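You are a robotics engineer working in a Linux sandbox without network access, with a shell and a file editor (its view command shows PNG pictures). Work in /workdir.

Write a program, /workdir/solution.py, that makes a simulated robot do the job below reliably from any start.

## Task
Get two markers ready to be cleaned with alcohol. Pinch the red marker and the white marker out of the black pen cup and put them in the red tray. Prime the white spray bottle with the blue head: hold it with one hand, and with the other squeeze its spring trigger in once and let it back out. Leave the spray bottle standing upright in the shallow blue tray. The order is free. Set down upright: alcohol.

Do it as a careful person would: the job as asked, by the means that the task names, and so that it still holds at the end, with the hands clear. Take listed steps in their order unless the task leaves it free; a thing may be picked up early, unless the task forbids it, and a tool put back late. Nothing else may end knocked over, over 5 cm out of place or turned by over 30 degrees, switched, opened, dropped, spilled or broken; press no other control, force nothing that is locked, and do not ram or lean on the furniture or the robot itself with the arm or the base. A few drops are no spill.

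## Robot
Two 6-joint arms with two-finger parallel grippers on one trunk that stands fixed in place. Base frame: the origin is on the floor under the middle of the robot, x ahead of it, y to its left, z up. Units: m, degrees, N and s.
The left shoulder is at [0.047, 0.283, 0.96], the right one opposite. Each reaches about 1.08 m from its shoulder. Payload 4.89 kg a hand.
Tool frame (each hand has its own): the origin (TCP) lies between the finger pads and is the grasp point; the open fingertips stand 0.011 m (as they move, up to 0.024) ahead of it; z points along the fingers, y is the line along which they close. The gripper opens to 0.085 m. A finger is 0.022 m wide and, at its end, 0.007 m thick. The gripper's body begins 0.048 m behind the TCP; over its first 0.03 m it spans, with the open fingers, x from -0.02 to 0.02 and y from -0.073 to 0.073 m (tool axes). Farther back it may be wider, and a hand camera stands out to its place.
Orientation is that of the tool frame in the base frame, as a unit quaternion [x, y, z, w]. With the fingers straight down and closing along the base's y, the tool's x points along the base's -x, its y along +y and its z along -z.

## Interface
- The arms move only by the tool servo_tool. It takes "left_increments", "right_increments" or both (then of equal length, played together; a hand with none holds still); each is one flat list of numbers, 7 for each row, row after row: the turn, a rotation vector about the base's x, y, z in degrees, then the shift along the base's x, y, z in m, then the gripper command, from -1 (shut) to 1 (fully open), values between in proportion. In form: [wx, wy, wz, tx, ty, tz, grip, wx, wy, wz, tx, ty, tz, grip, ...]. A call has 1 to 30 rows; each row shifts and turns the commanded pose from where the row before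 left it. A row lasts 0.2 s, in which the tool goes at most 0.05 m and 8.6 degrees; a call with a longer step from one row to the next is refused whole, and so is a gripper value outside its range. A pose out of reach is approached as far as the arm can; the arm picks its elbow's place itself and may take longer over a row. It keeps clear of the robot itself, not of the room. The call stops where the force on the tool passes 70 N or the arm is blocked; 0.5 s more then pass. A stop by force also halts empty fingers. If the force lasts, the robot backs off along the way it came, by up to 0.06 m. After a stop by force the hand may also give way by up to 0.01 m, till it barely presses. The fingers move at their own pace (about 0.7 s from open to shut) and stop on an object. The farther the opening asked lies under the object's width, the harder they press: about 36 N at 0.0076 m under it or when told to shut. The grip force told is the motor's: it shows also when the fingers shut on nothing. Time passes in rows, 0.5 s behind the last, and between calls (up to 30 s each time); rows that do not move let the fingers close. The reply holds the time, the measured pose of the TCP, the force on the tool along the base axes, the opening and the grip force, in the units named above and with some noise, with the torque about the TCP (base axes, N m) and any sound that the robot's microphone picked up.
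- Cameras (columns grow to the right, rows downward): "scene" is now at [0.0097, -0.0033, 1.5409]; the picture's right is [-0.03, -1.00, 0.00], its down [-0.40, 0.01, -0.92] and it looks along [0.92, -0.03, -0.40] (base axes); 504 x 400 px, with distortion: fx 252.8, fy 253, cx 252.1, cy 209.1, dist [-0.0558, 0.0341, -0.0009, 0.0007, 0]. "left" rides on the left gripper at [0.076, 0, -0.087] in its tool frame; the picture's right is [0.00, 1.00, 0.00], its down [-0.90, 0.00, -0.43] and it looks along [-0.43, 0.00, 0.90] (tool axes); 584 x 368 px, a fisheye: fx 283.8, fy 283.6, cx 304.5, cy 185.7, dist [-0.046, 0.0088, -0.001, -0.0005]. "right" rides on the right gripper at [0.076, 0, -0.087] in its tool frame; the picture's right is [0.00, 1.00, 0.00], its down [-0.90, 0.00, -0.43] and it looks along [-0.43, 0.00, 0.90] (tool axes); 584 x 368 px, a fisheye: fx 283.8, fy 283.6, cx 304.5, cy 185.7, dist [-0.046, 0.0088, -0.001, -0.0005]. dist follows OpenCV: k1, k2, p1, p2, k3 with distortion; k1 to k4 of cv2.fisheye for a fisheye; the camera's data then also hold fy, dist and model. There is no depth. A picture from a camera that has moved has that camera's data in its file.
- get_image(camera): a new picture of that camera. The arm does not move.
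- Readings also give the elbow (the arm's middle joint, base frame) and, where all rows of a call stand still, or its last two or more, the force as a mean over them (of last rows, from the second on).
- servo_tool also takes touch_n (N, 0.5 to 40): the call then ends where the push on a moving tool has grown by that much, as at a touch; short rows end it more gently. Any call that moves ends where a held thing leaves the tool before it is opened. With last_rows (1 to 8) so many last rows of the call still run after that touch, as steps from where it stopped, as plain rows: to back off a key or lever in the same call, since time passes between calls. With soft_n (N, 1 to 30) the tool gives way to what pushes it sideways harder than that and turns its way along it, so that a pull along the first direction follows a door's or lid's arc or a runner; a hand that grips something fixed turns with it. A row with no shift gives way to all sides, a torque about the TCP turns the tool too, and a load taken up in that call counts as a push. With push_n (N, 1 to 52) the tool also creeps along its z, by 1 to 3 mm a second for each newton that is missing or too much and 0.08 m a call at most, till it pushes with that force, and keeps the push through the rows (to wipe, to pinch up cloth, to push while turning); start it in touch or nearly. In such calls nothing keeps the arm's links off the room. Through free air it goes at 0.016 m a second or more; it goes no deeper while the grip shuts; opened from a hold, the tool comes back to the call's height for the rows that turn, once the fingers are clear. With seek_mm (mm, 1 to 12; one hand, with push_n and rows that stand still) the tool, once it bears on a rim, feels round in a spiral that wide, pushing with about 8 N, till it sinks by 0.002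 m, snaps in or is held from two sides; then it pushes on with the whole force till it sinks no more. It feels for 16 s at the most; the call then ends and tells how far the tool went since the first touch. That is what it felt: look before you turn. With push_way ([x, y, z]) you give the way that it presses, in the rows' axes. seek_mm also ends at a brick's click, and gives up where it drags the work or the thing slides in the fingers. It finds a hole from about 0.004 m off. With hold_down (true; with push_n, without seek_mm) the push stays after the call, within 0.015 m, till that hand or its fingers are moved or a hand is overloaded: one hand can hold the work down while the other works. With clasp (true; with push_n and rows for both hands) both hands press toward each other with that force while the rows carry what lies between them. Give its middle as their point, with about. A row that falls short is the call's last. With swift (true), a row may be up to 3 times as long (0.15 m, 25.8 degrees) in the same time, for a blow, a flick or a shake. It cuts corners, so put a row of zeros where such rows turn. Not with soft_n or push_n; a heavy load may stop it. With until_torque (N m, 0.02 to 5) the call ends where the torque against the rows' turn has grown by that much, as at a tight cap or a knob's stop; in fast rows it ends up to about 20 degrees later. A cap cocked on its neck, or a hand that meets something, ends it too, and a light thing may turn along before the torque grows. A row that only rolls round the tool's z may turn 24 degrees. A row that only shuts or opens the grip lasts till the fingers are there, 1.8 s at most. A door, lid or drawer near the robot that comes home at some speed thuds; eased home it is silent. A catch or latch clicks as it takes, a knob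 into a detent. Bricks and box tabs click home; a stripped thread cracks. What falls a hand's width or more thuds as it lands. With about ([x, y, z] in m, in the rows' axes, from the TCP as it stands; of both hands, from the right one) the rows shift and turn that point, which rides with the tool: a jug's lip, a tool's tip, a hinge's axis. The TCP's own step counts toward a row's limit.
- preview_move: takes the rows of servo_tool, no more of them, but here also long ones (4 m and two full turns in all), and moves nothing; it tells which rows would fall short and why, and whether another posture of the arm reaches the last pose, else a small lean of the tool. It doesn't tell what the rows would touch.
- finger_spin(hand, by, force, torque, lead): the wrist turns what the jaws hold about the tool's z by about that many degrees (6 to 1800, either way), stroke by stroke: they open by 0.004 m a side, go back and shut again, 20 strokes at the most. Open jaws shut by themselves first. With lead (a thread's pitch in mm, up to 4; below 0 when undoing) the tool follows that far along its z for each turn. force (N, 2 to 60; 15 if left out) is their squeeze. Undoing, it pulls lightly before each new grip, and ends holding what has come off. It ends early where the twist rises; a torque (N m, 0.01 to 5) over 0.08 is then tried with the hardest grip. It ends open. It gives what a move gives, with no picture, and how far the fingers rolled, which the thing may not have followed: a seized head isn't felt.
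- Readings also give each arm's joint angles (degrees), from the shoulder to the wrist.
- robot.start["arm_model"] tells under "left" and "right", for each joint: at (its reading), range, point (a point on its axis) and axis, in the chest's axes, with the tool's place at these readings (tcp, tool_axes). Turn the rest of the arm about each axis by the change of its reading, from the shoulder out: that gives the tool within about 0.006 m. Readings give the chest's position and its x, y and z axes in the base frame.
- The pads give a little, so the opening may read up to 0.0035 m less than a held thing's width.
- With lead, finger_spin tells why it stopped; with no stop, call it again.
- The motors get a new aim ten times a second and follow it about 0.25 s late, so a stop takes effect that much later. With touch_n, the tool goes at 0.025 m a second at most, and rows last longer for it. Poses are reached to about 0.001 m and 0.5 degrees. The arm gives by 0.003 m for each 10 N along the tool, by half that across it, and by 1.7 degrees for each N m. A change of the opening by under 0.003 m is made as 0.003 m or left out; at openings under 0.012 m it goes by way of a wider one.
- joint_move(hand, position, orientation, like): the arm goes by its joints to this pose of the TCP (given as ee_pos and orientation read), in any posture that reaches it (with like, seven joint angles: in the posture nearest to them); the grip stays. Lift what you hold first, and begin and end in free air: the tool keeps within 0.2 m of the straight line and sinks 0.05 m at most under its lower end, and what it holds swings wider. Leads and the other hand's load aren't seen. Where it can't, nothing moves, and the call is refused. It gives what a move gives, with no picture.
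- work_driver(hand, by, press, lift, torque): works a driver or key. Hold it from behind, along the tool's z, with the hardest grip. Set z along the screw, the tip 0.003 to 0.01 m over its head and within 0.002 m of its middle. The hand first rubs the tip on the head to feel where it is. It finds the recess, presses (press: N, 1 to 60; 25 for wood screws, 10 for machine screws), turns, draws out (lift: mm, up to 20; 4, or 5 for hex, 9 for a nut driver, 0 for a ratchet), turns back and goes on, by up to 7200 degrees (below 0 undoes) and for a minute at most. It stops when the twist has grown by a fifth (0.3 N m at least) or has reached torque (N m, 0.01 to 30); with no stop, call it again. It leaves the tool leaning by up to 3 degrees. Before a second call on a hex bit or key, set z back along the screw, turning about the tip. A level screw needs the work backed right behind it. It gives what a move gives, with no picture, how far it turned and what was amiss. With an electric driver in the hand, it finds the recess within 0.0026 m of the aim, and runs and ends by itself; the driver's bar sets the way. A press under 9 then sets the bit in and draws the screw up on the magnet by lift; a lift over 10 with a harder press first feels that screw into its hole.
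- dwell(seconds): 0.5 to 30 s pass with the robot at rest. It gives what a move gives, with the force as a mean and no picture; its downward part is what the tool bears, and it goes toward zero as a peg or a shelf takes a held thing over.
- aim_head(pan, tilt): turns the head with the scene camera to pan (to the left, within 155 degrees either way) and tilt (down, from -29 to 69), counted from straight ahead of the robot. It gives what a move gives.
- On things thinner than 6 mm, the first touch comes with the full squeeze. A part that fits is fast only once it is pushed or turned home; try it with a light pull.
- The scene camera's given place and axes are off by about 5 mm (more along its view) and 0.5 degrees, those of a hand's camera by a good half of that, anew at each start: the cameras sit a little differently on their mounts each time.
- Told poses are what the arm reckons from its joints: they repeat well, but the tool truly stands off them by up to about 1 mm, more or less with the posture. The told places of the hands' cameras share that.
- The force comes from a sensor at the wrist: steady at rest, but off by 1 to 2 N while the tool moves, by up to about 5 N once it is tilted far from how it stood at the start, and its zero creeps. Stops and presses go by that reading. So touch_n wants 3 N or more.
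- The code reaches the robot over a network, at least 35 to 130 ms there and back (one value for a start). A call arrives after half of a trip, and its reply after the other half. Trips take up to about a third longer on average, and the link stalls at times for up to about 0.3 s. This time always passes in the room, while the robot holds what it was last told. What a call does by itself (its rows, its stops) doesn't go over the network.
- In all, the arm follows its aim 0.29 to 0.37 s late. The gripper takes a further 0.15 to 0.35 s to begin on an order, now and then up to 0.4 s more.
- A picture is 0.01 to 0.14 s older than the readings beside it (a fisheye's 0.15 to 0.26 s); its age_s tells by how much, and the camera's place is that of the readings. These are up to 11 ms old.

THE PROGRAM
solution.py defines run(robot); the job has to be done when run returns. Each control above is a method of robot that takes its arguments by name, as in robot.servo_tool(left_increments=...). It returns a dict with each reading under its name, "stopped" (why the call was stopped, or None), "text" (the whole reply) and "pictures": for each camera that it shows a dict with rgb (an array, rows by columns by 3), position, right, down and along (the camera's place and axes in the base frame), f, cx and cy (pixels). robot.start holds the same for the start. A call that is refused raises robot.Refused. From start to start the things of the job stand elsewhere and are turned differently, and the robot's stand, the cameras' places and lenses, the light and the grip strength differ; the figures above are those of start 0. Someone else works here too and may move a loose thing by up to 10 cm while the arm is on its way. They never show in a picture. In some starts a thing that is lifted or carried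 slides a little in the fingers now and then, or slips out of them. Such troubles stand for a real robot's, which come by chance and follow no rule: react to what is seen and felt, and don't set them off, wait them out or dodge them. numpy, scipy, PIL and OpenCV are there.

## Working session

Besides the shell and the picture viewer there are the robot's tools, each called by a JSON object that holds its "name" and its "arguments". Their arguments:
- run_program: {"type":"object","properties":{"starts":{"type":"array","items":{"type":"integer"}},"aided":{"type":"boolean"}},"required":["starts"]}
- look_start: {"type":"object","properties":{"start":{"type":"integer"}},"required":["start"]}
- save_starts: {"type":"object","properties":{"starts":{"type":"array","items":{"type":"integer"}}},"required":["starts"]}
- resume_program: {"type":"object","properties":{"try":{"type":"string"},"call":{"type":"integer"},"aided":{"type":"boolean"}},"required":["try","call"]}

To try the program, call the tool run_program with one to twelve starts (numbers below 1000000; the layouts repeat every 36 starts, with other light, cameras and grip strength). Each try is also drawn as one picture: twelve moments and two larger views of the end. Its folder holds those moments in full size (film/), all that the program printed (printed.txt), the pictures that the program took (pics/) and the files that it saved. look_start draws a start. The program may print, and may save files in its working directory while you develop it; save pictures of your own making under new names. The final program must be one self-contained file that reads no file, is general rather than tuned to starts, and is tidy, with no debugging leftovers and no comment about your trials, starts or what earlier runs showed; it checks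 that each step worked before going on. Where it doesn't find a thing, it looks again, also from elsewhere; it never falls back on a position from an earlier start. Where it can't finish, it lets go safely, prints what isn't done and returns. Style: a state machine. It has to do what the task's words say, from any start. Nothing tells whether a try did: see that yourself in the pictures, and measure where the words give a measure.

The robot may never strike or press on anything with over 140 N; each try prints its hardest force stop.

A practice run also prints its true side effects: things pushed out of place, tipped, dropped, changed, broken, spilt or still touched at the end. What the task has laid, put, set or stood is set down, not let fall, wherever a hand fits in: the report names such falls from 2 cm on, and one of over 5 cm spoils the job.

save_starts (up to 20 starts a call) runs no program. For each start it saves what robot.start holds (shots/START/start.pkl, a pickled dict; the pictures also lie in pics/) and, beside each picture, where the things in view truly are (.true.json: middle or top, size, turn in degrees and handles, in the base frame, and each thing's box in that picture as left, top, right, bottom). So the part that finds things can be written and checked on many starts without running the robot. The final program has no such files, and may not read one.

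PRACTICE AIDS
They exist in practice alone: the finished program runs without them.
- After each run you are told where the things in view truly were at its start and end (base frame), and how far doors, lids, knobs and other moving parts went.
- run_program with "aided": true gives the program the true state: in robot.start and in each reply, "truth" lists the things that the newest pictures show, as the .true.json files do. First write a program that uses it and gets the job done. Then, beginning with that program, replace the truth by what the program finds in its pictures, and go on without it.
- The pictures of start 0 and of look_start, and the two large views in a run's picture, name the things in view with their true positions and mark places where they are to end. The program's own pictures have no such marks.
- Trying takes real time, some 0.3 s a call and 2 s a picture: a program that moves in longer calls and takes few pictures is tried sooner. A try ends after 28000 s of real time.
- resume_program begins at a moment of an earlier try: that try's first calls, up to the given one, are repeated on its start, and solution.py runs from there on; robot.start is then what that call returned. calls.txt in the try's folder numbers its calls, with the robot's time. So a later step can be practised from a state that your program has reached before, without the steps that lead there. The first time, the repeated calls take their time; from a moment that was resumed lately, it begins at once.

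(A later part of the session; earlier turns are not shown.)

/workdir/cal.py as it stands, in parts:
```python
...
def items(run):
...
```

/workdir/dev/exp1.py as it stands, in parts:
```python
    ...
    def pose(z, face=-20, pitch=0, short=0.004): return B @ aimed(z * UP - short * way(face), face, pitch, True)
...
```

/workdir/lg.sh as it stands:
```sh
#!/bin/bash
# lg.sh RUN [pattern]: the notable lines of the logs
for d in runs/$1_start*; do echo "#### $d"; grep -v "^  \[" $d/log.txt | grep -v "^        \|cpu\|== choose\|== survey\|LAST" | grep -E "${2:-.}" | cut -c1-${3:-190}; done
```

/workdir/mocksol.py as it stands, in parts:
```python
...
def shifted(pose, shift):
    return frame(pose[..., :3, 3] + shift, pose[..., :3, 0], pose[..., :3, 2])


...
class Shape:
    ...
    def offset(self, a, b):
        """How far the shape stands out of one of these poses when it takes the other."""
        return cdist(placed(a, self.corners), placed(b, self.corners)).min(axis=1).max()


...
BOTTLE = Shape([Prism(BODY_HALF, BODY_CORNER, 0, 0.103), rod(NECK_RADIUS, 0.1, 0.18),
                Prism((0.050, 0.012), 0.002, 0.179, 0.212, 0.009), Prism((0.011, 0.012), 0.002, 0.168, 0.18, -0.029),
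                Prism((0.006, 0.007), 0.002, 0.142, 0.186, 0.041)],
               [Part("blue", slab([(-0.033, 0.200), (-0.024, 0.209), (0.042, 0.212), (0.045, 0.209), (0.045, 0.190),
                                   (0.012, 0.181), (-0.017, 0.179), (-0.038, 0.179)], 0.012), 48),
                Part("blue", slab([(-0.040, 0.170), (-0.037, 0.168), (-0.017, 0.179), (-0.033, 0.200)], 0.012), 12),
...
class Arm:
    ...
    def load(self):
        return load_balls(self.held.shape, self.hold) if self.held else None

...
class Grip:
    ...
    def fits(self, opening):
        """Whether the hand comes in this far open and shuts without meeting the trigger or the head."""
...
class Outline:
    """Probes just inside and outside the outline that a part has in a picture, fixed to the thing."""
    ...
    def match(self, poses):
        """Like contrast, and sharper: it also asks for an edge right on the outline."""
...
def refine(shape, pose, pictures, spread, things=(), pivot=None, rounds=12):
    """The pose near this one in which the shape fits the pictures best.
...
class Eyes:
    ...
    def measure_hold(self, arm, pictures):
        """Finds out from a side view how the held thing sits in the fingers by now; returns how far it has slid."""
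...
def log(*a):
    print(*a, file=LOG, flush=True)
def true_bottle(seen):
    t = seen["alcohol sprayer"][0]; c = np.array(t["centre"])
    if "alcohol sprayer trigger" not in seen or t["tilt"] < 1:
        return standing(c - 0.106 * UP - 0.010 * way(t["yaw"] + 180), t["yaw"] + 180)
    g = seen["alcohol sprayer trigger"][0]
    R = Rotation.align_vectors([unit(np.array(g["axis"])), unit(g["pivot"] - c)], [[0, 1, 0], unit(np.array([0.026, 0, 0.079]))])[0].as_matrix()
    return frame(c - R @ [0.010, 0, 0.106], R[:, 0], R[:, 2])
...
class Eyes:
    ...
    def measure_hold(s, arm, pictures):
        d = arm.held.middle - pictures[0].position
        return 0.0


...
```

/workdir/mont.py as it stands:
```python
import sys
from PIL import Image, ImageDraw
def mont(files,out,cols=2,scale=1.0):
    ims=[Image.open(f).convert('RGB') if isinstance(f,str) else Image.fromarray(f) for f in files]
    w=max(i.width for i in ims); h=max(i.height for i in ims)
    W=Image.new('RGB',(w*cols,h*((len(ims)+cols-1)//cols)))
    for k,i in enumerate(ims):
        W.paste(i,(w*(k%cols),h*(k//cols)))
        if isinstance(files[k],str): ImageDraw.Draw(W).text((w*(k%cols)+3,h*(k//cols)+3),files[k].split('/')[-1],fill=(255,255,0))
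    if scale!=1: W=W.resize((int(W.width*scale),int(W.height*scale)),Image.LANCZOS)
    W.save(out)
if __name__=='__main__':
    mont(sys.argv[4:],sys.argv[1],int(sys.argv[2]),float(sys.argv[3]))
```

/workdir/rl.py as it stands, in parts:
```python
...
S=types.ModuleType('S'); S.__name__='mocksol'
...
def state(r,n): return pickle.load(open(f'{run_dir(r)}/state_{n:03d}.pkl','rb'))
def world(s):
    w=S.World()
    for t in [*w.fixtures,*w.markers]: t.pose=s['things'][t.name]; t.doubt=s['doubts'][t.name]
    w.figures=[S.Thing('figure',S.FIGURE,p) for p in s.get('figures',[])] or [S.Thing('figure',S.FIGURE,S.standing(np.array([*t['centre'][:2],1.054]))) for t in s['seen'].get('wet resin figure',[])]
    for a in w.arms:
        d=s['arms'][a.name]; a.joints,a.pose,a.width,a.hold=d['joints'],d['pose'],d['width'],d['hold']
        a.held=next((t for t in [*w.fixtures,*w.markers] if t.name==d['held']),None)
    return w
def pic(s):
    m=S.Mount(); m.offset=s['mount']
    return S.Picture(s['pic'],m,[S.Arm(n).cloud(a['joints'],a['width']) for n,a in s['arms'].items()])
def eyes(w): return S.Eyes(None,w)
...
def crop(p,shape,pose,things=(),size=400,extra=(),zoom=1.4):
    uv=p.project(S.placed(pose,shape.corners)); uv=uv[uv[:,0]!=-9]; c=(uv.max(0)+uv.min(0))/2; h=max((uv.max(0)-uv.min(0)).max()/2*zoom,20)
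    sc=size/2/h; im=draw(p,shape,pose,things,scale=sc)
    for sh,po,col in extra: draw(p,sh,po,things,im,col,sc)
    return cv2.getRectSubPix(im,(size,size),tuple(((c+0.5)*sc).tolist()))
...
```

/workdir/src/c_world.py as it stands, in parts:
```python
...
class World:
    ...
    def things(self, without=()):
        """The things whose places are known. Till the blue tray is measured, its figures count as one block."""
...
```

```bash
cd /workdir && sed -n '/\[113\]/,/\[150\]/p' runs/012_start47/log.txt | cut -c1-220 | head -90
```

```text
  [113] servo_tool t=309.1 [('l', 7)] L[0.9036, 0.2157, 1.2269] 0.0303/40.4 R[0.3374, -0.3558, 1.4577] 0.0853/0.1 
        alcohol s [0.909, 0.222, 1.182] y-106.0 t1  | HOLD [-14, 3, 1] F[0.7, -1.0, -4.1]
   cpu 1.2
== put_aside
  [114] servo_tool t=315.2 [('r', 26)] L[0.9036, 0.2159, 1.2269] 0.0303/40.7 R[0.864, 0.0484, 1.2705] 0.0853/0.0 
        alcohol s [0.909, 0.223, 1.182] y-106.0 t1  | HOLD [-14, 2, 1] F[1.2, -1.1, -4.2]
  [115] get_image right
  [116] servo_tool t=319.6 [('r', 16)] L[0.9036, 0.2156, 1.2269] 0.0303/40.6 R[0.5152, -0.0089, 1.4388] 0.0853/0.0 
        HOLD [-14, 3, 1] F[1.4, -1.2, -4.2]
  [117] get_image right
  [118] get_image left
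  * hold slide 14 here 0.24 best-off 0 dist [0.31, 0.63, 0.16] spray bottle [0.911, 0.215, 1.077] z[-0.03, -0.0, 1.0] y79 0.42/0.80 ERR [6, 4, 1] off 10
  [119] servo_tool t=327.2 [('r', 17)] L[0.9036, 0.2157, 1.2269] 0.0303/40.8 R[0.337, -0.3554, 1.4579] 0.0853/0.0 
        HOLD [-1, 3, -1] F[1.4, -1.1, -4.2]
  [120] servo_tool t=331.5 [('l', 13)] L[0.854, 0.3509, 1.3464] 0.0303/41.0 R[0.3373, -0.3554, 1.4579] 0.0853/0.0 
        alcohol s [0.859, 0.358, 1.301] y-106.0 t1  | HOLD [-1, 2, -1] F[1.0, -1.1, -4.3]
  [121] servo_tool t=336.1 [('l', 19)] L[0.6599, 0.0901, 1.3612] 0.0303/41.3 R[0.3371, -0.3554, 1.4579] 0.0853/0.0 
        alcohol s [0.668, 0.091, 1.316] y-155.0 t2  | HOLD [-1, 3, 0] F[2.5, -0.4, -3.3]
  [122] servo_tool t=339.3 [('l', 12)] L[0.6991, 0.2026, 1.2406] 0.0299/40.8 R[0.3371, -0.3553, 1.4579] 0.0853/0.0 
        alcohol s [0.702, 0.214, 1.188] y-141.0 t7  | HOLD [-11, 2, -10] F[1.9, -0.3, -3.2]
  [123] servo_tool t=341.4 [('l', 7)] L[0.6978, 0.2034, 1.2123] 0.0299/41.0 R[0.3371, -0.3554, 1.4579] 0.0853/0.1 
        alcohol s [0.701, 0.215, 1.16] y-141.0 t7  | marker pe [0.692, 0.389, 1.061] y-108.0 t89  | red tray [0.71, 0.377, 1.067] y-127.0 t0  | marker pe [0.724, 0.364, 1.061] y-38.0 t89  | HOLD [-11, 2, -10] F[2.3, -0.6
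  [124] servo_tool t=342.6 [('l', 15)] L[0.6977, 0.2032, 1.2116] 0.0299/40.9 R[0.337, -0.3554, 1.4579] 0.0853/0.2 stopped in row 3 (left hand): the force on the tool changed by as much as was asked
        alcohol s [0.701, 0.215, 1.159] y-141.0 t7  | HOLD [-11, 1, -10] F[3.2, -0.9, -0.6]
  [125] servo_tool t=344.4 [('l', 5)] L[0.6979, 0.2031, 1.2121] 0.0299/40.8 R[0.3371, -0.3554, 1.4579] 0.0853/0.1 
        marker pe [0.725, 0.364, 1.061] y-38.0 t89  | HOLD [-11, 2, -10] F[2.4, -0.8, -3.3]
  [126] servo_tool t=346.9 [('l', 7)] L[0.697, 0.2034, 1.2118] 0.0435/0.0 R[0.337, -0.3554, 1.4579] 0.0853/0.1 
        alcohol s [0.7, 0.215, 1.159] y-139.0 t9 
  [127] servo_tool t=350.3 [('l', 13)] L[0.6535, 0.2795, 1.2335] 0.0432/0.0 R[0.3371, -0.3553, 1.4579] 0.0853/0.1 
        alcohol s [0.648, 0.282, 1.176] y-141.0 t16 
   cpu 4.6
== survey
  [128] servo_tool t=354.6 [('l', 17)] L[0.547, 0.4122, 1.5304] 0.0432/0.1 R[0.3372, -0.3553, 1.4579] 0.0853/0.0 
        alcohol s [0.558, 0.411, 1.471] y-67.0 t16  | marker pe [0.701, 0.402, 1.061] y147.0 t89  | red tray [0.72, 0.393, 1.067] y-128.0 t0  | marker pe [0.732, 0.375, 1.061] y-39.0 t89 
  [129] aim_head t=355.6 [] L[0.5469, 0.4121, 1.5304] 0.0432/0.1 R[0.3371, -0.3554, 1.4579] 0.0853/0.0 
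  [130] get_image scene
  * moved? spray bottle True 0.00/1.00 d2
  * locate spray bottle [0.7, 0.201, 1.062] z[0.0, -0.01, 1.0] y30 - ERR [127, -176, -310] off 381
   cpu 1.7
== choose
   cpu 0.0
== measure
  [131] servo_tool t=360.2 [('l', 7)] L[0.5471, 0.4121, 1.5302] 0.0853/0.1 R[0.3371, -0.3554, 1.4579] 0.0853/0.0 
        alcohol s [0.53, 0.456, 1.463] y-76.0 t12 
  [132] servo_tool t=364.1 [('l', 15)] L[0.5483, 0.244, 1.2158] 0.0853/0.3 R[0.337, -0.3554, 1.4579] 0.0853/0.0 
        alcohol s [0.544, 0.293, 1.165] y-102.0 t14 
  [133] get_image left
  [134] servo_tool t=366.6 [('l', 7)] L[0.549, 0.2442, 1.2849] 0.0853/0.0 R[0.3371, -0.3554, 1.4579] 0.0853/0.1 
        alcohol s [0.544, 0.295, 1.227] y-114.0 t13 
  [135] servo_tool t=372.8 [('l', 27)] L[0.6998, 0.3042, 1.614] 0.0857/0.1 R[0.3371, -0.3554, 1.4579] 0.0853/0.0 
        alcohol s [0.684, 0.363, 1.609] y-9.0 t112 
  [136] servo_tool t=379.0 [('l', 27)] L[0.7069, 0.3661, 1.2451] 0.0853/0.1 R[0.3371, -0.3553, 1.4579] 0.0853/0.1 
        alcohol s [0.755, 0.392, 1.189] y170.0 t14 
  [137] servo_tool t=380.7 [('l', 5)] L[0.7078, 0.3664, 1.2146] 0.0853/0.0 R[0.337, -0.3554, 1.4579] 0.0853/0.0 
        alcohol s [0.748, 0.392, 1.186] y170.0 t18 
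  [138] get_image left
  [139] servo_tool t=386.8 [('l', 25)] L[0.6851, 0.3907, 1.6463] 0.0853/0.3 R[0.3372, -0.3553, 1.4579] 0.0853/0.0 
        alcohol s [0.612, 0.398, 1.671] y40.0 t138  | red tray [0.72, 0.392, 1.067] y-128.0 t0 
  [140] servo_tool t=392.3 [('l', 24)] L[0.5649, 0.3426, 1.6212] 0.0853/0.1 R[0.337, -0.3554, 1.4579] 0.0853/0.0 
        alcohol s [1.103, 0.466, 1.075] y178.0 t90  | marker pe [0.695, 0.412, 1.061] y150.0 t89  | red tray [0.708, 0.379, 1.067] y-125.0 t0  | marker pe [0.712, 0.368, 1.061] y151.0 t89 
        TEXT ['heard: thud, thud'] ['stopped', 'text', 't', 'chest position', 'chest axes', 'head pan, tilt', 'heard', 'truth', 'pictures']
  [141] joint_move t=394.2 [] L[0.4364, 0.2522, 1.4881] 0.0853/0.2 R[0.3371, -0.3554, 1.4579] 0.0853/0.1 
  [142] servo_tool t=400.1 [('l', 25)] L[0.5689, 0.2718, 1.4413] 0.0853/0.1 R[0.337, -0.3554, 1.4579] 0.0853/0.0 
  [143] servo_tool t=403.1 [('l', 11)] L[0.5799, 0.1281, 1.2517] 0.0853/0.2 R[0.337, -0.3555, 1.4579] 0.0853/0.0 
  [144] get_image left
  * measure spray bottle [0.7, 0.201, 1.062] z[0.0, -0.01, 1.0] y30 - ERR [-389, -160, -13] off 469
SETBACK the spray bottle is not where it should be
   LAST taken
   cpu 4.8
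== recover
   cpu 0.0
== survey
  [145] servo_tool t=411.8 [('l', 19)] L[0.3375, 0.3547, 1.4569] 0.0853/0.1 R[0.3371, -0.3554, 1.4579] 0.0853/0.1 
  [146] aim_head t=412.9 [] L[0.3376, 0.3548, 1.4568] 0.0853/0.1 R[0.337, -0.3554, 1.4579] 0.0853/0.0 
  [147] get_image scene
   cpu 0.3
== choose
   cpu 0.0
== search
  [148] aim_head t=414.5 [] L[0.3376, 0.3548, 1.4568] 0.0853/0.1 R[0.337, -0.3554, 1.4579] 0.0853/0.0 
  [149] get_image scene
  [150] aim_head t=416.0 [] L[0.3376, 0.3548, 1.4568] 0.0853/0.0 R[0.337, -0.3554, 1.4579] 0.0853/0.1 
```

```bash
cd /workdir && grep -B14 -A22 "slid far" runs/012_start55/log.txt | cut -c1-220; ./lg.sh 012 "hold slide|SETBACK|####" | grep -v "should be"
```

```text
        alcohol s [0.887, -0.034, 1.197] y-120.0 t2  | alcohol s [0.898, -0.016, 1.258] yNone tNone 20.0 | HOLD [0, 1, -2] F[6.3, -0.5, 4.1]
        TEXT ['heard: click'] ['stopped', 'text', 't', 'chest position', 'chest axes', 'head pan, tilt', 'heard', 'truth', 'pictures']
  [155] servo_tool t=446.6 [('l', 7)] L[0.8785, -0.0309, 1.2355] 0.0853/0.0 R[0.8765, -0.047, 1.1648] 0.0499/41.6 
        alcohol s [0.884, -0.034, 1.196] y-120.0 t2  | HOLD [0, 0, -3] F[1.1, -0.9, 2.2]
  [156] servo_tool t=450.1 [('l', 14)] L[0.7957, 0.0202, 1.2389] 0.0853/0.0 R[0.8765, -0.047, 1.1648] 0.0499/41.1 
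        HOLD [0, 0, -3] F[0.6, -0.7, 2.4]
  [157] servo_tool t=455.2 [('l', 21)] L[0.5471, 0.4119, 1.5298] 0.0853/0.0 R[0.8764, -0.0469, 1.1648] 0.0499/41.2 
        HOLD [0, 0, -3] F[0.8, -0.7, 2.3]
   cpu 2.3
== stand_bottle
  [158] servo_tool t=463.4 [('l', 23)] L[0.6808, -0.093, 1.2499] 0.0853/0.2 R[0.8764, -0.0471, 1.1652] 0.0499/41.5 
        alcohol s [0.89, -0.024, 1.157] y-120.0 t2  | HOLD [-39, 0, 9] F[0.9, -0.3, 4.3]
  [159] servo_tool t=467.0 [('r', 24)] L[0.6807, -0.0929, 1.25] 0.0853/0.0 R[0.8128, -0.2793, 1.2224] 0.0287/34.5 stopped in row 14 (right hand): the held thing left the tool
        alcohol s [0.849, -0.266, 1.158] y-174.0 t7  | HOLD [-95, -6, 20] F[-0.5, -4.3, 5.4]
SETBACK the spray bottle has slid far in the right hand
   LAST t: 467.0 / left_ee_pos: [0.6807, -0.0929, 1.25] / left_orientation: [0.559, -0.429, 0.563, 0.433] / left_wrist_force: [0.1, -3.5, 1.2] / left_moment: [0.09, 0.13, 0.01] / left_grip_width: 0.0853 / left_grip_force
   cpu 2.9
== recover
   cpu 0.0
== survey
  [160] servo_tool t=472.5 [('l', 23)] L[0.5471, 0.4119, 1.5302] 0.0853/0.2 R[0.8128, -0.2791, 1.2217] 0.0241/42.1 
        alcohol s [0.854, -0.272, 1.157] y-168.0 t1  | HOLD [-96, 2, 24] F[-0.5, -4.9, 2.9]
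  [161] aim_head t=473.6 [] L[0.5473, 0.4118, 1.5302] 0.0853/0.2 R[0.8128, -0.2791, 1.2218] 0.0241/42.1 
        HOLD [-96, 2, 24] F[-0.9, -4.9, 2.9]
  [162] get_image scene
   cpu 0.3
== put_aside
  [163] servo_tool t=479.4 [('l', 23)] L[0.7248, -0.1048, 1.2678] 0.0853/0.0 R[0.8128, -0.2792, 1.2218] 0.0241/41.8 
        HOLD [-96, 1, 24] F[-0.9, -4.5, 3.2]
  [164] get_image left
  [165] servo_tool t=482.1 [('l', 8)] L[0.7724, -0.082, 1.232] 0.0853/0.1 R[0.8128, -0.2791, 1.2218] 0.0241/42.3 
        HOLD [-96, 2, 24] F[-0.7, -4.9, 2.7]
  [166] get_image left
  [167] get_image right
  * hold slide 98 here 0.03 best-off 0 dist [0.35, 0.33, 0.19] spray bottle [0.847, -0.272, 1.053] z[-0.01, -0.0, 1.0] y12 0.52/0.76 ERR [2, 4, 2] off 5
  [168] servo_tool t=491.1 [('l', 24)] L[0.5468, 0.4116, 1.5303] 0.0853/0.1 R[0.8128, -0.279, 1.2218] 0.0241/42.0 
        HOLD [-2, 2, -2] F[-1.1, -4.9, 2.6]
#### runs/012_start17
  * hold slide 0 here 0.93 best-off 2 dist [0.64, 0.49, 0.13] white marker [0.856, 0.519, 1.122] z[-0.73, 0.69, 0.01] y-134 0.90/0.74 ERR [1, 0, 1] off 2
  * hold slide 0 here 0.62 best-off 4 dist [0.63, 0.48, 0.13] red marker [0.887, 0.55, 1.123] z[-0.72, 0.69, 0.0] y58 0.62/0.74 ERR [1, -1, 2] off 2
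  * hold slide 0 here 0.68 best-off 3 dist [0.22] spray bottle [0.7, -0.13, 1.09] z[-0.0, -0.0, 1.0] y-150 0.67/0.95 ERR [0, 0, -1] off 2
  * hold slide 0 here 0.50 best-off 10 dist [0.48, 0.47, 0.1] spray bottle [0.845, -0.394, 1.119] z[0.0, 0.0, 1.0] y169 0.52/0.78 ERR [3, 0, -1] off 7
#### runs/012_start18
  * hold slide 0 here 0.77 best-off 3 dist [0.63, 0.48, 0.13] white marker [0.732, 0.364, 1.123] z[0.34, -0.94, 0.0] y20 0.68/0.77 ERR [0, 0, 1] off 1
  * hold slide 0 here 0.58 best-off 4 dist [0.63, 0.48, 0.13] red marker [0.69, 0.349, 1.124] z[0.34, -0.94, -0.0] y141 0.55/0.76 ERR [0, -1, -1] off 2
  * hold slide 0 here 0.66 best-off 6 dist [0.22] spray bottle [0.61, 0.02, 1.09] z[-0.0, 0.0, 1.0] y45 0.64/0.96 ERR [0, -2, 0] off 3
  * hold slide 0 here 0.46 best-off 10 dist [0.46, 0.29, 0.11] spray bottle [0.65, -0.215, 1.119] z[-0.0, 0.0, 1.0] y51 0.50/0.76 ERR [-3, -4, 0] off 6
SETBACK the spray bottle touched something above the floor of the blue tray
  * hold slide 0 here 0.52 best-off 7 dist [0.29, 0.29, 0.11] spray bottle [0.65, -0.215, 1.133] z[-0.0, -0.01, 1.0] y51 0.55/0.77 ERR [-4, -4, 1] off 7
SETBACK the spray bottle has slid far in the right hand
SETBACK the spray bottle slipped out of the right hand
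SETBACK the fingers shut at 0.049 m, which is not the spray bottle
SETBACK the fingers shut at 0.048 m, which is not the spray bottle
#### runs/012_start19
  * hold slide 0 here 0.64 best-off 3 dist [0.48, 0.63, 0.13] white marker [0.817, 0.404, 1.122] z[-0.73, -0.69, -0.0] y-46 0.55/0.75 ERR [1, 1, 3] off 4
  * hold slide 0 here 0.56 best-off 5 dist [0.48, 0.63, 0.13] red marker [0.846, 0.372, 1.123] z[-0.72, -0.69, -0.0] y-15 0.51/0.63 ERR [1, 2, 3] off 4
  * hold slide 0 here 0.60 best-off 5 dist [0.29, 0.63, 0.15] spray bottle [1.001, -0.022, 1.09] z[-0.0, 0.0, 1.0] y47 0.58/0.73 ERR [1, 1, 0] off 2
  * hold slide 0 here 0.67 best-off 2 dist [0.22] spray bottle [0.88, -0.07, 1.09] z[-0.0, 0.0, 1.0] y60 0.64/0.95 ERR [1, 1, -1] off 2
  * hold slide 0 here 0.57 best-off 8 dist [0.48, 0.63, 0.11] spray bottle [0.774, -0.455, 1.119] z[-0.01, 0.0, 1.0] y-15 0.56/0.74 ERR [-4, 1, -1] off 9
#### runs/012_start2
  * hold slide 0 here 0.75 best-off 5 dist [0.38, 0.3, 0.13] white marker [0.646, 0.401, 1.122] z[-0.82, -0.57, 0.0] y-55 0.63/0.72 ERR [-1, -1, -1] off 1
  * hold slide 0 here 0.61 best-off 3 dist [0.48, 0.3, 0.12] red marker [0.621, 0.438, 1.123] z[0.82, 0.58, -0.0] y-168 0.55/0.74 ERR [1, 1, -1] off 2
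  * hold slide 0 here 0.51 best-off 6 dist [0.29, 0.47, 0.11] spray bottle [0.904, 0.03, 1.09] z[-0.0, -0.0, 1.0] y-61 0.52/0.73 ERR [1, 0, 0] off 3
  * hold slide 0 here 0.70 best-off 5 dist [0.22] spray bottle [0.85, -0.1, 1.09] z[0.0, -0.0, 1.0] y-135 0.69/0.96 ERR [-2, -2, -1] off 3
  * hold slide 0 here 0.58 best-off 6 dist [0.28, 0.29, 0.1] spray bottle [0.72, -0.293, 1.119] z[0.0, 0.0, 1.0] y-150 0.58/0.75 ERR [-3, -2, 4] off 6
#### runs/012_start20
  * hold slide 0 here 0.75 best-off 1 dist [0.63, 0.38, 0.14] white marker [0.596, 0.399, 1.122] z[0.95, -0.31, -0.0] y72 0.71/0.76 ERR [1, 0, 0] off 1
SETBACK the red marker slipped out of the left hand
SETBACK the red marker is nowhere to be seen
SETBACK the red marker is nowhere to be seen
SETBACK the red marker is nowhere to be seen
#### runs/012_start21
  * hold slide 0 here 0.81 best-off 4 dist [0.48, 0.38, 0.13] white marker [0.729, 0.495, 1.123] z[-0.99, 0.13, 0.0] y-97 0.80/0.74 ERR [1, -1, 2] off 2
  * hold slide 0 here 0.70 best-off 3 dist [0.63, 0.63, 0.16] red marker [0.724, 0.457, 1.123] z[-0.99, 0.12, 0.0] y83 0.68/0.74 ERR [0, 0, 2] off 2
  * hold slide 0 here 0.41 best-off 5 dist [0.29, 0.47, 0.11] spray bottle [0.833, -0.138, 1.09] z[0.0, -0.0, 1.0] y96 0.41/0.71 ERR [0, 1, 0] off 4
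  * hold slide 0 here 0.69 best-off 2 dist [0.23] spray bottle [0.73, -0.16, 1.09] z[0.0, -0.0, 1.0] y30 0.66/0.96 ERR [0, -1, -1] off 2
  * hold slide 0 here 0.60 best-off 5 dist [0.62, 0.47, 0.11] spray bottle [0.849, -0.431, 1.119] z[0.0, 0.0, 1.0] y41 0.62/0.75 ERR [-2, -2, 0] off 5
#### runs/012_start22
  * hold slide 0 here 0.81 best-off 2 dist [0.63, 0.63, 0.13] white marker [0.844, 0.391, 1.122] z[-0.84, -0.54, -0.0] y-57 0.60/0.70 ERR [0, 0, 0] off 0
  * hold slide 0 here 0.49 best-off 3 dist [0.48, 0.63, 0.17] red marker [0.824, 0.423, 1.123] z[-0.84, -0.54, -0.0] y122 0.50/0.69 ERR [0, 0, 1] off 1
  * hold slide 0 here 0.64 best-off 3 dist [0.23] spray bottle [0.85, -0.01, 1.09] z[0.0, -0.0, 1.0] y-135 0.62/0.97 ERR [0, 0, 0] off 1
  * hold slide 0 here 0.52 best-off 8 dist [0.47, 0.29, 0.11] spray bottle [0.795, -0.356, 1.119] z[-0.0, 0.0, 1.0] y-161 0.54/0.79 ERR [5, 0, 0] off 8
SETBACK the spray bottle touched something above the floor of the blue tray
  * hold slide 0 here 0.51 best-off 8 dist [0.29, 0.47, 0.11] spray bottle [0.795, -0.355, 1.132] z[-0.0, -0.0, 1.0] y-161 0.52/0.77 ERR [3, 1, 0] off 8
  * hold slide 0 here 0.52 best-off 4 dist [0.47, 0.29, 0.1] spray bottle [0.816, -0.348, 1.119] z[-0.0, -0.0, 1.0] y-176 0.49/0.56 ERR [-1, 1, 0] off 2
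#### runs/012_start47
  * hold slide 0 here 0.68 best-off 8 dist [0.63, 0.48, 0.14] white marker [0.723, 0.363, 1.122] z[-0.62, -0.79, 0.0] y-38 0.51/0.69 ERR [0, -1, -2] off 2
  * hold slide 0 here 0.48 best-off 3 dist [0.48, 0.63, 0.14] red marker [0.691, 0.388, 1.123] z[-0.61, -0.79, -0.0] y60 0.48/0.73 ERR [0, -1, 0] off 1
  * hold slide 14 here 0.24 best-off 0 dist [0.31, 0.63, 0.16] spray bottle [0.911, 0.215, 1.077] z[-0.03, -0.0, 1.0] y79 0.42/0.80 ERR [6, 4, 1] off 10
SETBACK there is no way to grip the bottle
SETBACK there is no way to grip the bottle
#### runs/012_start48
  * hold slide 0 here 0.78 best-off 4 dist [0.37, 0.37, 0.17] white marker [0.953, -0.215, 1.123] z[-0.97, 0.22, 0.0] y-103 0.76/0.73 ERR [1, 1, 1] off 2
  * hold slide 0 here 0.47 best-off 11 dist [0.48, 0.62, 0.16] red marker [0.946, -0.246, 1.125] z[-0.98, 0.22, 0.0] y77 0.50/0.67 ERR [-1, 3, 4] off 5
  * hold slide 0 here 0.48 best-off 6 dist [0.47, 0.61, 0.13] spray bottle [0.42, -0.471, 1.09] z[0.0, 0.0, 1.0] y90 0.48/0.31 ERR [0, 1, 0] off 2
  * hold slide 0 here 0.63 best-off 4 dist [0.22] spray bottle [0.52, -0.34, 1.09] z[-0.0, -0.01, 1.0] y180 0.59/0.96 ERR [-2, 1, 1] off 3
SETBACK there is no way to carry the spray bottle
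  * hold slide 0 here 0.57 best-off 7 dist [0.29, 0.46, 0.09] spray bottle [0.52, -0.339, 1.15] z[-0.0, -0.01, 1.0] y180 0.55/0.73 ERR [2, 1, 1] off 8
SETBACK there is no way to carry the spray bottle
  * hold slide 0 here 0.45 best-off 2 dist [0.28, 0.29, 0.14] spray bottle [0.621, -0.204, 1.089] z[-0.0, 0.0, 1.0] y-149 0.45/0.87 ERR [-1, 2, 0] off 8
  * hold slide 0 here 0.49 best-off 5 dist [1.23, 0.62, 0.13] spray bottle [0.552, -0.815, 1.119] z[0.0, -0.0, 1.0] y178 0.50/0.20 ERR [0, 0, -1] off 1
#### runs/012_start49
  * hold slide 0 here 0.87 best-off 1 dist [0.63, 0.63, 0.13] white marker [0.967, 0.319, 1.123] z[-0.89, -0.45, 0.01] y-64 0.86/0.66 ERR [0, 0, 0] off 0
  * hold slide 0 here 0.72 best-off 8 dist [0.63, 0.63, 0.16] red marker [0.949, 0.353, 1.123] z[-0.89, -0.45, -0.0] y117 0.71/0.72 ERR [-1, 1, 3] off 3
  * hold slide 0 here 0.47 best-off 1 dist [0.29, 0.61, 0.1] spray bottle [0.953, 0.037, 1.09] z[0.0, 0.01, 1.0] y176 0.46/0.79 ERR [-1, 0, 1] off 2
  * hold slide 31 here 0.15 best-off 0 dist [0.24] spray bottle [0.697, 0.203, 1.06] z[0.02, -0.01, 1.0] y135 0.68/0.95 ERR [-3, 1, -2] off 4
  * hold slide 0 here 0.51 best-off 2 dist [0.29, 0.36, 0.11] spray bottle [0.697, 0.203, 1.06] z[0.02, -0.01, 1.0] y135 0.50/0.80 ERR [-3, 1, -2] off 4
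  * hold slide 0 here 0.68 best-off 3 dist [0.22] spray bottle [0.7, 0.201, 1.089] z[-0.0, 0.0, 1.0] y135 0.66/0.95 ERR [-1, 1, 0] off 2
  * hold slide 0 here 0.50 best-off 8 dist [0.28, 0.29, 0.09] spray bottle [0.673, -0.142, 1.12] z[-0.0, -0.0, 1.0] y154 0.50/0.79 ERR [1, -1, 0] off 6
#### runs/012_start55
  * hold slide 0 here 0.58 best-off 7 dist [0.48, 0.63, 0.13] white marker [0.818, 0.406, 1.123] z[-0.72, -0.69, -0.0] y-46 0.56/0.75 ERR [1, 1, 1] off 2
  * hold slide 0 here 0.46 best-off 14 dist [0.48, 0.63, 0.13] red marker [0.845, 0.378, 1.123] z[-0.72, -0.69, 0.0] y-150 0.45/0.68 ERR [1, 1, 4] off 4
  * hold slide 0 here 0.59 best-off 2 dist [0.29, 0.63, 0.15] spray bottle [1.003, -0.024, 1.09] z[0.0, -0.0, 1.0] y46 0.58/0.73 ERR [1, 1, 1] off 3
  * hold slide 0 here 0.60 best-off 4 dist [0.22] spray bottle [0.88, -0.04, 1.09] z[0.0, -0.0, 1.0] y60 0.58/0.95 ERR [0, 0, 0] off 3
SETBACK the spray bottle has slid far in the right hand
  * hold slide 98 here 0.03 best-off 0 dist [0.35, 0.33, 0.19] spray bottle [0.847, -0.272, 1.053] z[-0.01, -0.0, 1.0] y12 0.52/0.76 ERR [2, 4, 2] off 5
  * hold slide 0 here 0.54 best-off 6 dist [0.47, 0.62, 0.12] spray bottle [0.775, -0.455, 1.119] z[-0.0, 0.01, 1.0] y-23 0.54/0.69 ERR [1, 0, 0] off 1
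#### runs/012_start56
  * hold slide 0 here 0.85 best-off 5 dist [0.63, 0.37, 0.14] white marker [0.595, 0.399, 1.123] z[0.95, -0.31, -0.0] y72 0.85/0.76 ERR [0, 0, 2] off 2
  * hold slide 0 here 0.76 best-off 5 dist [0.63, 0.37, 0.13] red marker [0.607, 0.435, 1.122] z[0.95, -0.3, -0.0] y127 0.75/0.78 ERR [0, 0, 1] off 1
  * hold slide 0 here 0.58 best-off 1 dist [0.37, 0.37, 0.15] spray bottle [1.028, -0.129, 1.091] z[-0.0, -0.01, 1.0] y30 0.55/0.61 ERR [1, 2, 1] off 3
  * hold slide 0 here 0.70 best-off 3 dist [0.23] spray bottle [0.85, -0.071, 1.09] z[-0.0, 0.01, 1.0] y45 0.62/0.95 ERR [2, 2, 0] off 4
  * hold slide 0 here 0.57 best-off 4 dist [0.37, 0.37, 0.11] spray bottle [0.735, -0.302, 1.119] z[0.0, 0.0, 1.0] y-26 0.55/0.73 ERR [2, 0, 0] off 5
```

```bash
cd /workdir && awk '/slipped out/{n++} n>=1' runs/012_start18/log.txt | grep -v "servo_tool\|aim_head\|cpu\|== choose\|== survey\|== recover\|LAST\|get_image scene" | cut -c1-170 | sed 's/get_image//' | tr -s ' ' | awk '{ if ($0 ~ /^ \[/) printf "%s", $0; else print }' | head -70; grep -B8 "touched something" runs/012_start22/log.txt | cut -c1-250; grep "measure figure\|measure blue" runs/012_start22/log.txt runs/012_start18/log.txt | cut -c1-200
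```

```text
SETBACK the spray bottle slipped out of the right hand
 * locate spray bottle [0.595, -0.271, 1.054] z[0.0, 0.0, 1.0] y154 0.35/1.00 ERR [-133, 221, -28] off 328
 * locate blue tray [0.651, -0.245, 1.05] z[0.0, 0.0, 1.0] y156 0.89/1.00 ERR [5, -7, 0] off 9
== measure
 [154] right [158] right [160] right * measure spray bottle [0.595, -0.271, 1.054] z[0.0, 0.0, 1.0] y154 - ERR [-133, 221, -28] off 328
SETBACK the spray bottle is not where it should be
 * locate blue tray [0.651, -0.245, 1.05] z[0.0, 0.0, 1.0] y156 0.88/1.00 ERR [5, -7, 0] off 8
== search
 * locate spray bottle [0.585, 0.985, 1.05] z[0.0, 0.0, 1.0] y-104 0.27/0.33 ERR [-143, 1477, -32] off 1457
== measure
 [172] left [174] left [177] left * measure spray bottle [0.585, 0.985, 1.05] z[0.0, 0.0, 1.0] y-104 - ERR [-143, 1477, -32] off 1457
SETBACK the spray bottle is not where it should be
 * locate blue tray [0.651, -0.245, 1.05] z[0.0, 0.0, 1.0] y156 0.88/1.00 ERR [5, -7, 0] off 9
== search
 * locate spray bottle [0.83, -0.423, 1.076] z[0.94, -0.33, -0.02] y-109 0.37/0.67 ERR [102, 69, -6] off 168
== measure
 [189] right [192] right [195] joint_move t=549.9 [] L[0.5477, 0.412, 1.5296] 0.0851/0.1 R[0.4365, -0.2522, 1.4884] 0.0851/0.1  socket bl [1.278, -0.413, 1.105] y15.0 t0 
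 [197] right * measure spray bottle [0.727, -0.491, 1.083] z[0.89, 0.44, 0.12] y-174 0.25/0.95 ERR [-1, 0, 1] off 27
== measure
 [199] right [201] right [203] right * measure spray bottle [0.735, -0.499, 1.073] z[0.84, 0.51, 0.2] y120 0.33/0.98 ERR [7, -7, -9] off 59
== measure
 [205] right [207] right [209] right * measure blue tray [0.646, -0.236, 1.05] z[0.0, 0.0, 1.0] y156 0.63/0.97 ERR [0, 2, 0] off 2
 * measure figure [0.683, -0.254, 1.054] z[0.0, 0.0, 1.0] y0 0.40/1.00 ERR [0, 0, 0] off 2
 * measure figure [0.59, -0.213, 1.054] z[0.0, 0.0, 1.0] y0 0.41/1.00 ERR [-1, 1, 0] off 3
== take_bottle
 [211] right * moved? spray bottle False 0.19/1.00 d3
 alcohol s [0.825, -0.448, 1.087] y-154.0 t83 
SETBACK the fingers shut at 0.049 m, which is not the spray bottle
 * locate spray bottle [0.735, -0.499, 1.073] z[0.84, 0.51, 0.2] y120 - ERR [6, -5, -9] off 64
== measure
 [220] right [222] right [224] right * measure spray bottle [0.735, -0.499, 1.073] z[0.84, 0.51, 0.2] y120 - ERR [6, -5, -9] off 64
SETBACK the spray bottle is not where it should be
== search
 * locate spray bottle [1.151, -0.337, 1.074] z[-0.74, -0.67, -0.01] y132 0.30/0.73 ERR [421, 157, -8] off 250
== measure
 spare mon [1.392, -0.53, 1.092] y90.0 t0 | main moni [1.392, -0.37, 1.092] y90.0 t0 
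 [235] right computer [1.392, -0.315, 1.092] y90.0 t0 
 [238] right [241] right * measure spray bottle [1.151, -0.337, 1.074] z[-0.74, -0.67, -0.01] y132 - ERR [421, 157, -8] off 250
SETBACK the spray bottle is not where it should be
== search
 * locate spray bottle none
 * locate spray bottle [1.079, -0.284, 1.076] z[-0.58, -0.82, 0.01] y145 0.36/0.94 ERR [350, 210, -7] off 208
== measure
 [256] right [258] right [260] right * measure spray bottle [1.079, -0.284, 1.076] z[-0.58, -0.82, 0.01] y145 - ERR [350, 210, -7] off 208
SETBACK the spray bottle is not where it should be
== search
 * locate spray bottle none
 * locate spray bottle [1.079, -0.283, 1.076] z[-0.58, -0.82, 0.01] y145 0.36/0.94 ERR [350, 211, -6] off 209
== measure
 [275] right lid [1.21, -0.86, 1.26] y0.0 t0 
 [278] right [281] right * measure spray bottle [1.079, -0.283, 1.076] z[-0.58, -0.82, 0.01] y145 - ERR [350, 211, -6] off 209
SETBACK the spray bottle is not where it should be
== search
 * locate spray bottle none
 * locate spray bottle [1.079, -0.284, 1.076] z[-0.58, -0.81, 0.02] y144 0.37/0.94 ERR [350, 210, -6] off 208
== measure
 [296] right [299] right water bot [1.21, -0.86, 1.156] y0.0 t0 
 [302] right * measure spray bottle [1.079, -0.284, 1.076] z[-0.58, -0.81, 0.02] y144 - ERR [350, 210, -6] off 208
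SETBACK the spray bottle is not where it should be
== search
 * locate spray bottle none
 * locate spray bottle [1.078, -0.285, 1.076] z[-0.6, -0.8, 0.02] y144 0.36/0.94 ERR [349, 209, -6] off 207
== measure
 [317] right [319] right [321] right * measure spray bottle [1.078, -0.285, 1.076] z[-0.6, -0.8, 0.02] y144 - ERR [349, 209, -6] off 207
SETBACK the spray bottle is not where it should be
== search
 * locate spray bottle [0.76, -0.512, 1.075] z[0.93, 0.35, 0.11] y-70 0.44/0.67 ERR [31, -17, -8] off 103
== measure
 [332] right [335] right [337] right * measure spray bottle [0.76, -0.512, 1.075] z[0.93, 0.35, 0.11] y-70 - ERR [31, -17, -8] off 103
SETBACK the spray bottle is not where it should be
        HOLD [1, 0, 1] F[-0.7, 1.0, -2.3]
  [136] get_image left
        alcohol s [0.786, -0.359, 1.226] y19.0 t3 
  [137] get_image right
  * hold slide 0 here 0.52 best-off 8 dist [0.47, 0.29, 0.11] spray bottle [0.795, -0.356, 1.119] z[-0.0, 0.0, 1.0] y-161 0.54/0.79 ERR [5, 0, 0] off 8
  * moved? blue tray False 0.68/0.49 d5
  [138] servo_tool t=414.9 [('r', 12)] L[0.7385, -0.1617, 1.203] 0.0851/0.0 R[0.7778, -0.3616, 1.1471] 0.0502/35.1 stopped in row 12 (right hand): the force on the tool changed by as much as was asked
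        alcohol s [0.787, -0.359, 1.179] y19.0 t3  | wet resin [0.813, -0.298, 1.08] y94.0 t0  | HOLD [1, 0, 2] F[-0.7, 1.1, -2.8]
SETBACK the spray bottle touched something above the floor of the blue tray
runs/012_start22/log.txt:  * measure blue tray [0.815, -0.358, 1.05] z[0.0, 0.0, 1.0] y94 0.61/0.96 ERR [-3, 0, 0] off 4
runs/012_start22/log.txt:  * measure figure [0.812, -0.297, 1.054] z[0.0, 0.0, 1.0] y0 0.54/1.00 ERR [-2, 1, 0] off 3
runs/012_start22/log.txt:  * measure figure [0.819, -0.4, 1.054] z[0.0, 0.0, 1.0] y0 0.53/1.00 ERR [-2, -2, 0] off 3
runs/012_start22/log.txt:  * measure blue tray [0.816, -0.357, 1.05] z[0.0, 0.0, 1.0] y94 0.64/0.96 ERR [-2, 1, 0] off 3
runs/012_start22/log.txt:  * measure figure [0.82, -0.398, 1.054] z[0.0, 0.0, 1.0] y0 0.52/1.00 ERR [-1, 0, 0] off 2
runs/012_start22/log.txt:  * measure figure [0.812, -0.298, 1.054] z[0.0, 0.0, 1.0] y0 0.53/1.00 ERR [-1, 0, 0] off 2
runs/012_start18/log.txt:  * measure blue tray [0.648, -0.236, 1.05] z[0.0, 0.0, 1.0] y156 0.60/0.98 ERR [2, 2, 0] off 3
runs/012_start18/log.txt:  * measure figure [0.683, -0.255, 1.054] z[0.0, 0.0, 1.0] y0 0.44/1.00 ERR [0, -1, 0] off 3
runs/012_start18/log.txt:  * measure figure [0.589, -0.213, 1.054] z[0.0, 0.0, 1.0] y0 0.40/1.00 ERR [-2, 1, 0] off 3
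runs/012_start18/log.txt:  * measure blue tray [0.646, -0.236, 1.05] z[0.0, 0.0, 1.0] y156 0.63/0.97 ERR [0, 2, 0] off 2
runs/012_start18/log.txt:  * measure figure [0.683, -0.254, 1.054] z[0.0, 0.0, 1.0] y0 0.40/1.00 ERR [0, 0, 0] off 2
runs/012_start18/log.txt:  * measure figure [0.59, -0.213, 1.054] z[0.0, 0.0, 1.0] y0 0.41/1.00 ERR [-1, 1, 0] off 3
```

```bash
cd /workdir && python3 - <<'E'
from rl import *
r='012_start18'
ims=[]
for n in (199,201,203,220,222,224):
    s=state(r,n); p=pic(s); t=S.true_bottle(s['seen']); w=world(s)
    ims.append(crop(p,S.BOTTLE,t,size=400,zoom=1.3))
    print(n,[round(float(S.Outline(p,part,t,()).match(t[None])[0]/part.probes),2) for part in S.BOTTLE.parts], S.refine(S.BOTTLE,t,[p],S.FREE/2).score)
print(t, s['seen']['alcohol sprayer'])
mont(ims,'v/a.png',3)
E
```

```text
199 [0.41, 0.28, 0.48, 0.22] 0.5173384
201 [0.27, 0.49, 0.5, 0.62] 0.5275406
203 [0.56, 0.28, 0.36, 0.32] 0.625503
220 [0.23, 0.25, 0.4, 0.4] 0.4746414
222 [0.17, 0.31, 0.23, 0.34] 0.39288133
224 [0.11, 0.26, 0.36, 0.47] 0.3467536
[[ 0.123 -0.434  0.892  0.729]
 [ 0.06   0.901  0.43  -0.494]
 [-0.991  0.001  0.137  1.082]
 [ 0.     0.     0.     1.   ]] [{'name': 'alcohol sprayer', 'centre': [0.825, -0.448, 1.087], 'size': [0.098, 0.05, 0.212], 'yaw': -154.0, 'tilt': 83, 'foot_top_z': [1.025, 1.149]}]
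```

View /workdir/v/a.png

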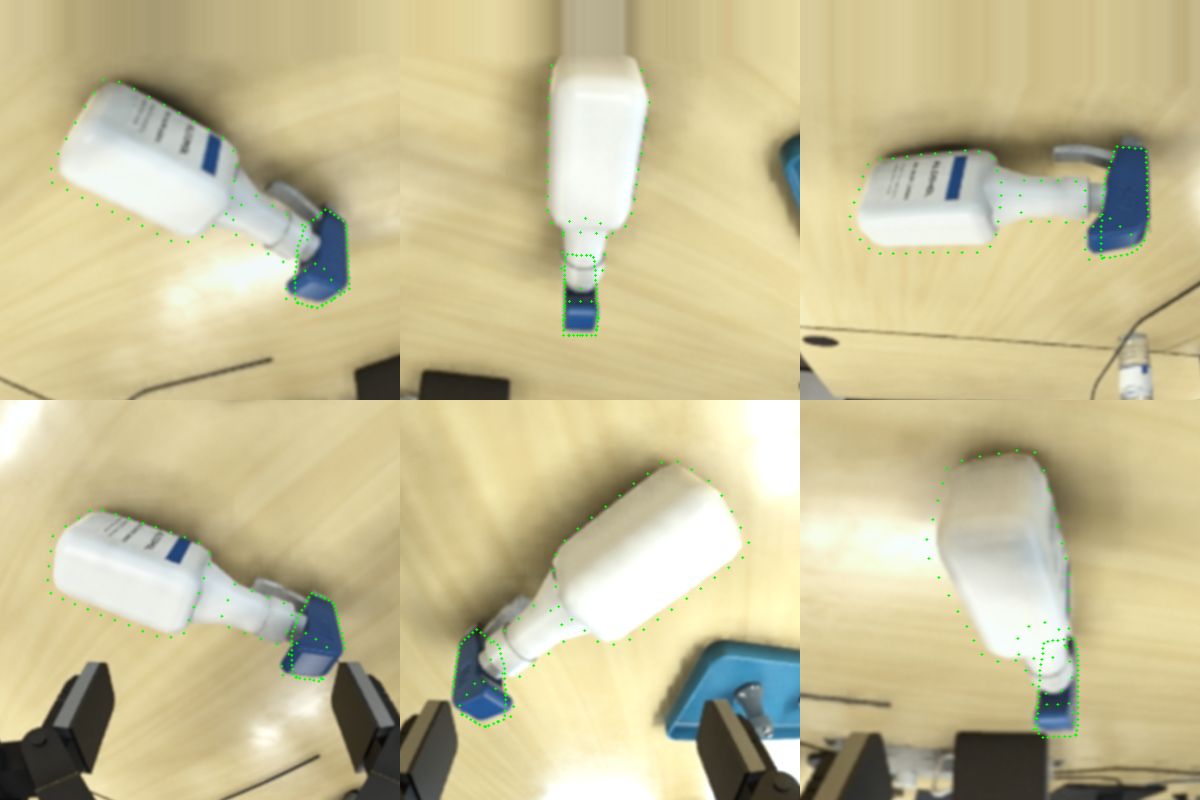

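```bash
cd /workdir && cat > ev10.py <<'E'
"""hold measurement with subsets of the pictures"""
from rl import *
import sys, os
def groups(run):
    ns=[]
    for l in open(run+'/log.txt'):
        m=re.match(r'\s+\[(\d+)\] get_image (\w+)',l)
        if m: ns.append(int(m.group(1)))
        if '* hold slide' in l: yield ns[-(l.split('dist ')[1].split(']')[0].count(',')+1):], l
def truth(s,thing):
    if thing.shape is S.BOTTLE: return S.true_bottle(s['seen'])
    t=min(s['seen']['marker pen'],key=lambda t:np.linalg.norm(t['centre']-thing.place)); return S.shifted(thing.pose,np.array(t['centre'])-thing.place)
if __name__=='__main__':
  out=[]
  for run in sorted(glob.glob('runs/012_*'))[int(sys.argv[1])::2]:
    r=os.path.basename(run)
    for ns,l in groups(run):
        ss=[state(r,n) for n in ns]; ps=[pic(s) for s in ss]
        sets={'side':ps[:1]} if len(ps)==1 else {'own':ps[2:],'s1+own':[ps[0],ps[2]],'all':ps}
        for name,P in sets.items():
            for slide in (0,0.03):
                w=world(ss[-1]); a=next(a for a in w.arms if a.held); th=a.held; t=truth(ss[-1],th)
                if th.shape.offset(t,th.pose)>0.012 and slide: continue
                th.pose=S.shifted(th.pose,slide*th.pose[:3,2]); a.hold=np.linalg.inv(a.pose)@th.pose; e0=th.shape.offset(t,th.pose)
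                e=eyes(w); fits=[]; f0=e.fit
                e.fit=lambda *x,**k: fits.append(f0(*x,**k)) or fits[-1]
                d=e.measure_hold(a,P); best=max(fits[:-1],key=lambda f:f.score*f.shown**.5)
                out.append(dict(r=r,n=ns[-1],what=th.name,set=name,slide=slide,e0=e0,d=d,e=th.shape.offset(t,th.pose),here=fits[-1].score,best=best.score,shown=best.shown,ebest=th.shape.offset(t,best.pose),flipped=a.flipped,
                   foot=[(np.linalg.inv(a.pose)[:3,:3]@(x[:3,3]-t[:3,3])) for x in (fits[-1].pose,best.pose,world(ss[-1]).things()[0].pose)]))
  pickle.dump(out,open(f'R{sys.argv[1]}.pkl','wb'))
E
export OMP_NUM_THREADS=1; time (python3 ev10.py 0 & python3 ev10.py 1; wait)
python3 - <<'E'
import pickle,numpy as np
R=pickle.load(open('R0.pkl','rb'))+pickle.load(open('R1.pkl','rb'))
for what in ('white marker','red marker','spray bottle'):
  for st in ('side','own','s1+own','all'):
    for sl in (0,0.03):
        X=[x for x in R if x['what']==what and x['set']==st and x['slide']==sl]
        if X: print(what,st,sl,'err',sorted(int(1000*x['e']) for x in X),'gain',np.round(np.percentile([x['best']-x['here'] for x in X if (x['e0']<.012)==(sl==0)],[0,10,50,90,100]),2))
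E
```

```text
white marker own 0 err [0, 0, 0, 0, 1, 1, 1, 1, 1, 2, 2, 3] gain [-0.37 -0.33 -0.11 -0.01 -0.  ]
white marker own 0.03 err [8, 12, 28, 29, 30, 30, 30, 34, 35, 37, 46, 52] gain [-0.22 -0.18  0.09  0.16  0.33]
white marker s1+own 0 err [0, 0, 0, 0, 1, 1, 1, 1, 1, 2, 3, 25] gain [-0.3  -0.17 -0.06  0.01  0.07]
white marker s1+own 0.03 err [1, 1, 4, 4, 4, 8, 19, 25, 28, 29, 30, 30] gain [-0.09 -0.06  0.11  0.19  0.31]
white marker all 0 err [0, 0, 0, 0, 1, 1, 1, 1, 1, 2, 2, 3] gain [-0.21 -0.16 -0.04 -0.01  0.  ]
white marker all 0.03 err [0, 1, 2, 2, 2, 2, 3, 7, 28, 29, 30, 30] gain [-0.02 -0.01  0.12  0.19  0.2 ]
red marker own 0 err [1, 1, 1, 1, 1, 3, 3, 4, 51, 77, 80] gain [-0.15 -0.15 -0.04  0.21  0.37]
red marker own 0.03 err [5, 28, 29, 31, 31, 39, 42, 51, 51, 60, 80] gain [-0.08 -0.05  0.12  0.39  0.43]
red marker s1+own 0 err [1, 1, 1, 1, 1, 2, 2, 3, 3, 4, 5] gain [-0.11 -0.08 -0.01  0.03  0.04]
red marker s1+own 0.03 err [1, 2, 3, 3, 4, 5, 5, 7, 11, 28, 31] gain [0.03 0.06 0.15 0.23 0.27]
red marker all 0 err [1, 1, 1, 1, 1, 2, 2, 3, 3, 4, 5] gain [-0.05 -0.05 -0.01  0.    0.02]
red marker all 0.03 err [1, 1, 2, 3, 4, 4, 5, 5, 7, 9, 31] gain [0.05 0.11 0.15 0.22 0.23]
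spray bottle side 0 err [1, 1, 1, 2, 2, 2, 2, 3, 3, 4, 4] gain [-0.08 -0.04 -0.02 -0.01 -0.01]
spray bottle side 0.03 err [1, 2, 2, 3, 3, 3, 3, 4, 4, 4] gain [0.5  0.54 0.56 0.58 0.63]
spray bottle own 0 err [1, 1, 1, 2, 3, 3, 4, 4, 5, 8, 8, 9, 13, 13, 14, 14, 14, 15, 15, 16, 16, 16, 28, 53, 92] gain [-0.07 -0.02  0.06  0.15  0.24]
spray bottle own 0.03 err [9, 9, 12, 13, 13, 14, 14, 14, 14, 14, 15, 15, 16, 17, 19, 28, 29, 31, 33, 33, 38, 48, 56] gain [0.03 0.1  0.16 0.26 0.42]
spray bottle s1+own 0 err [1, 1, 1, 1, 2, 2, 2, 3, 3, 4, 4, 4, 4, 5, 5, 6, 6, 7, 7, 8, 8, 8, 9, 9, 33] gain [-0.04 -0.03 -0.    0.03  0.08]
spray bottle s1+own 0.03 err [0, 0, 1, 1, 1, 2, 2, 3, 3, 3, 3, 3, 3, 4, 4, 5, 6, 6, 6, 6, 6, 8, 14] gain [0.2  0.23 0.41 0.48 0.5 ]
spray bottle all 0 err [1, 1, 1, 1, 2, 2, 2, 3, 3, 4, 4, 4, 4, 5, 5, 6, 6, 6, 7, 7, 8, 8, 8, 9, 10] gain [-0.03 -0.02 -0.    0.02  0.03]
spray bottle all 0.03 err [0, 1, 1, 1, 1, 2, 3, 3, 3, 3, 3, 4, 4, 4, 4, 5, 5, 5, 6, 6, 6, 6, 8] gain [0.26 0.37 0.43 0.51 0.55]
real	3m58.636s
user	7m37.538s
sys	0m0.374s
```

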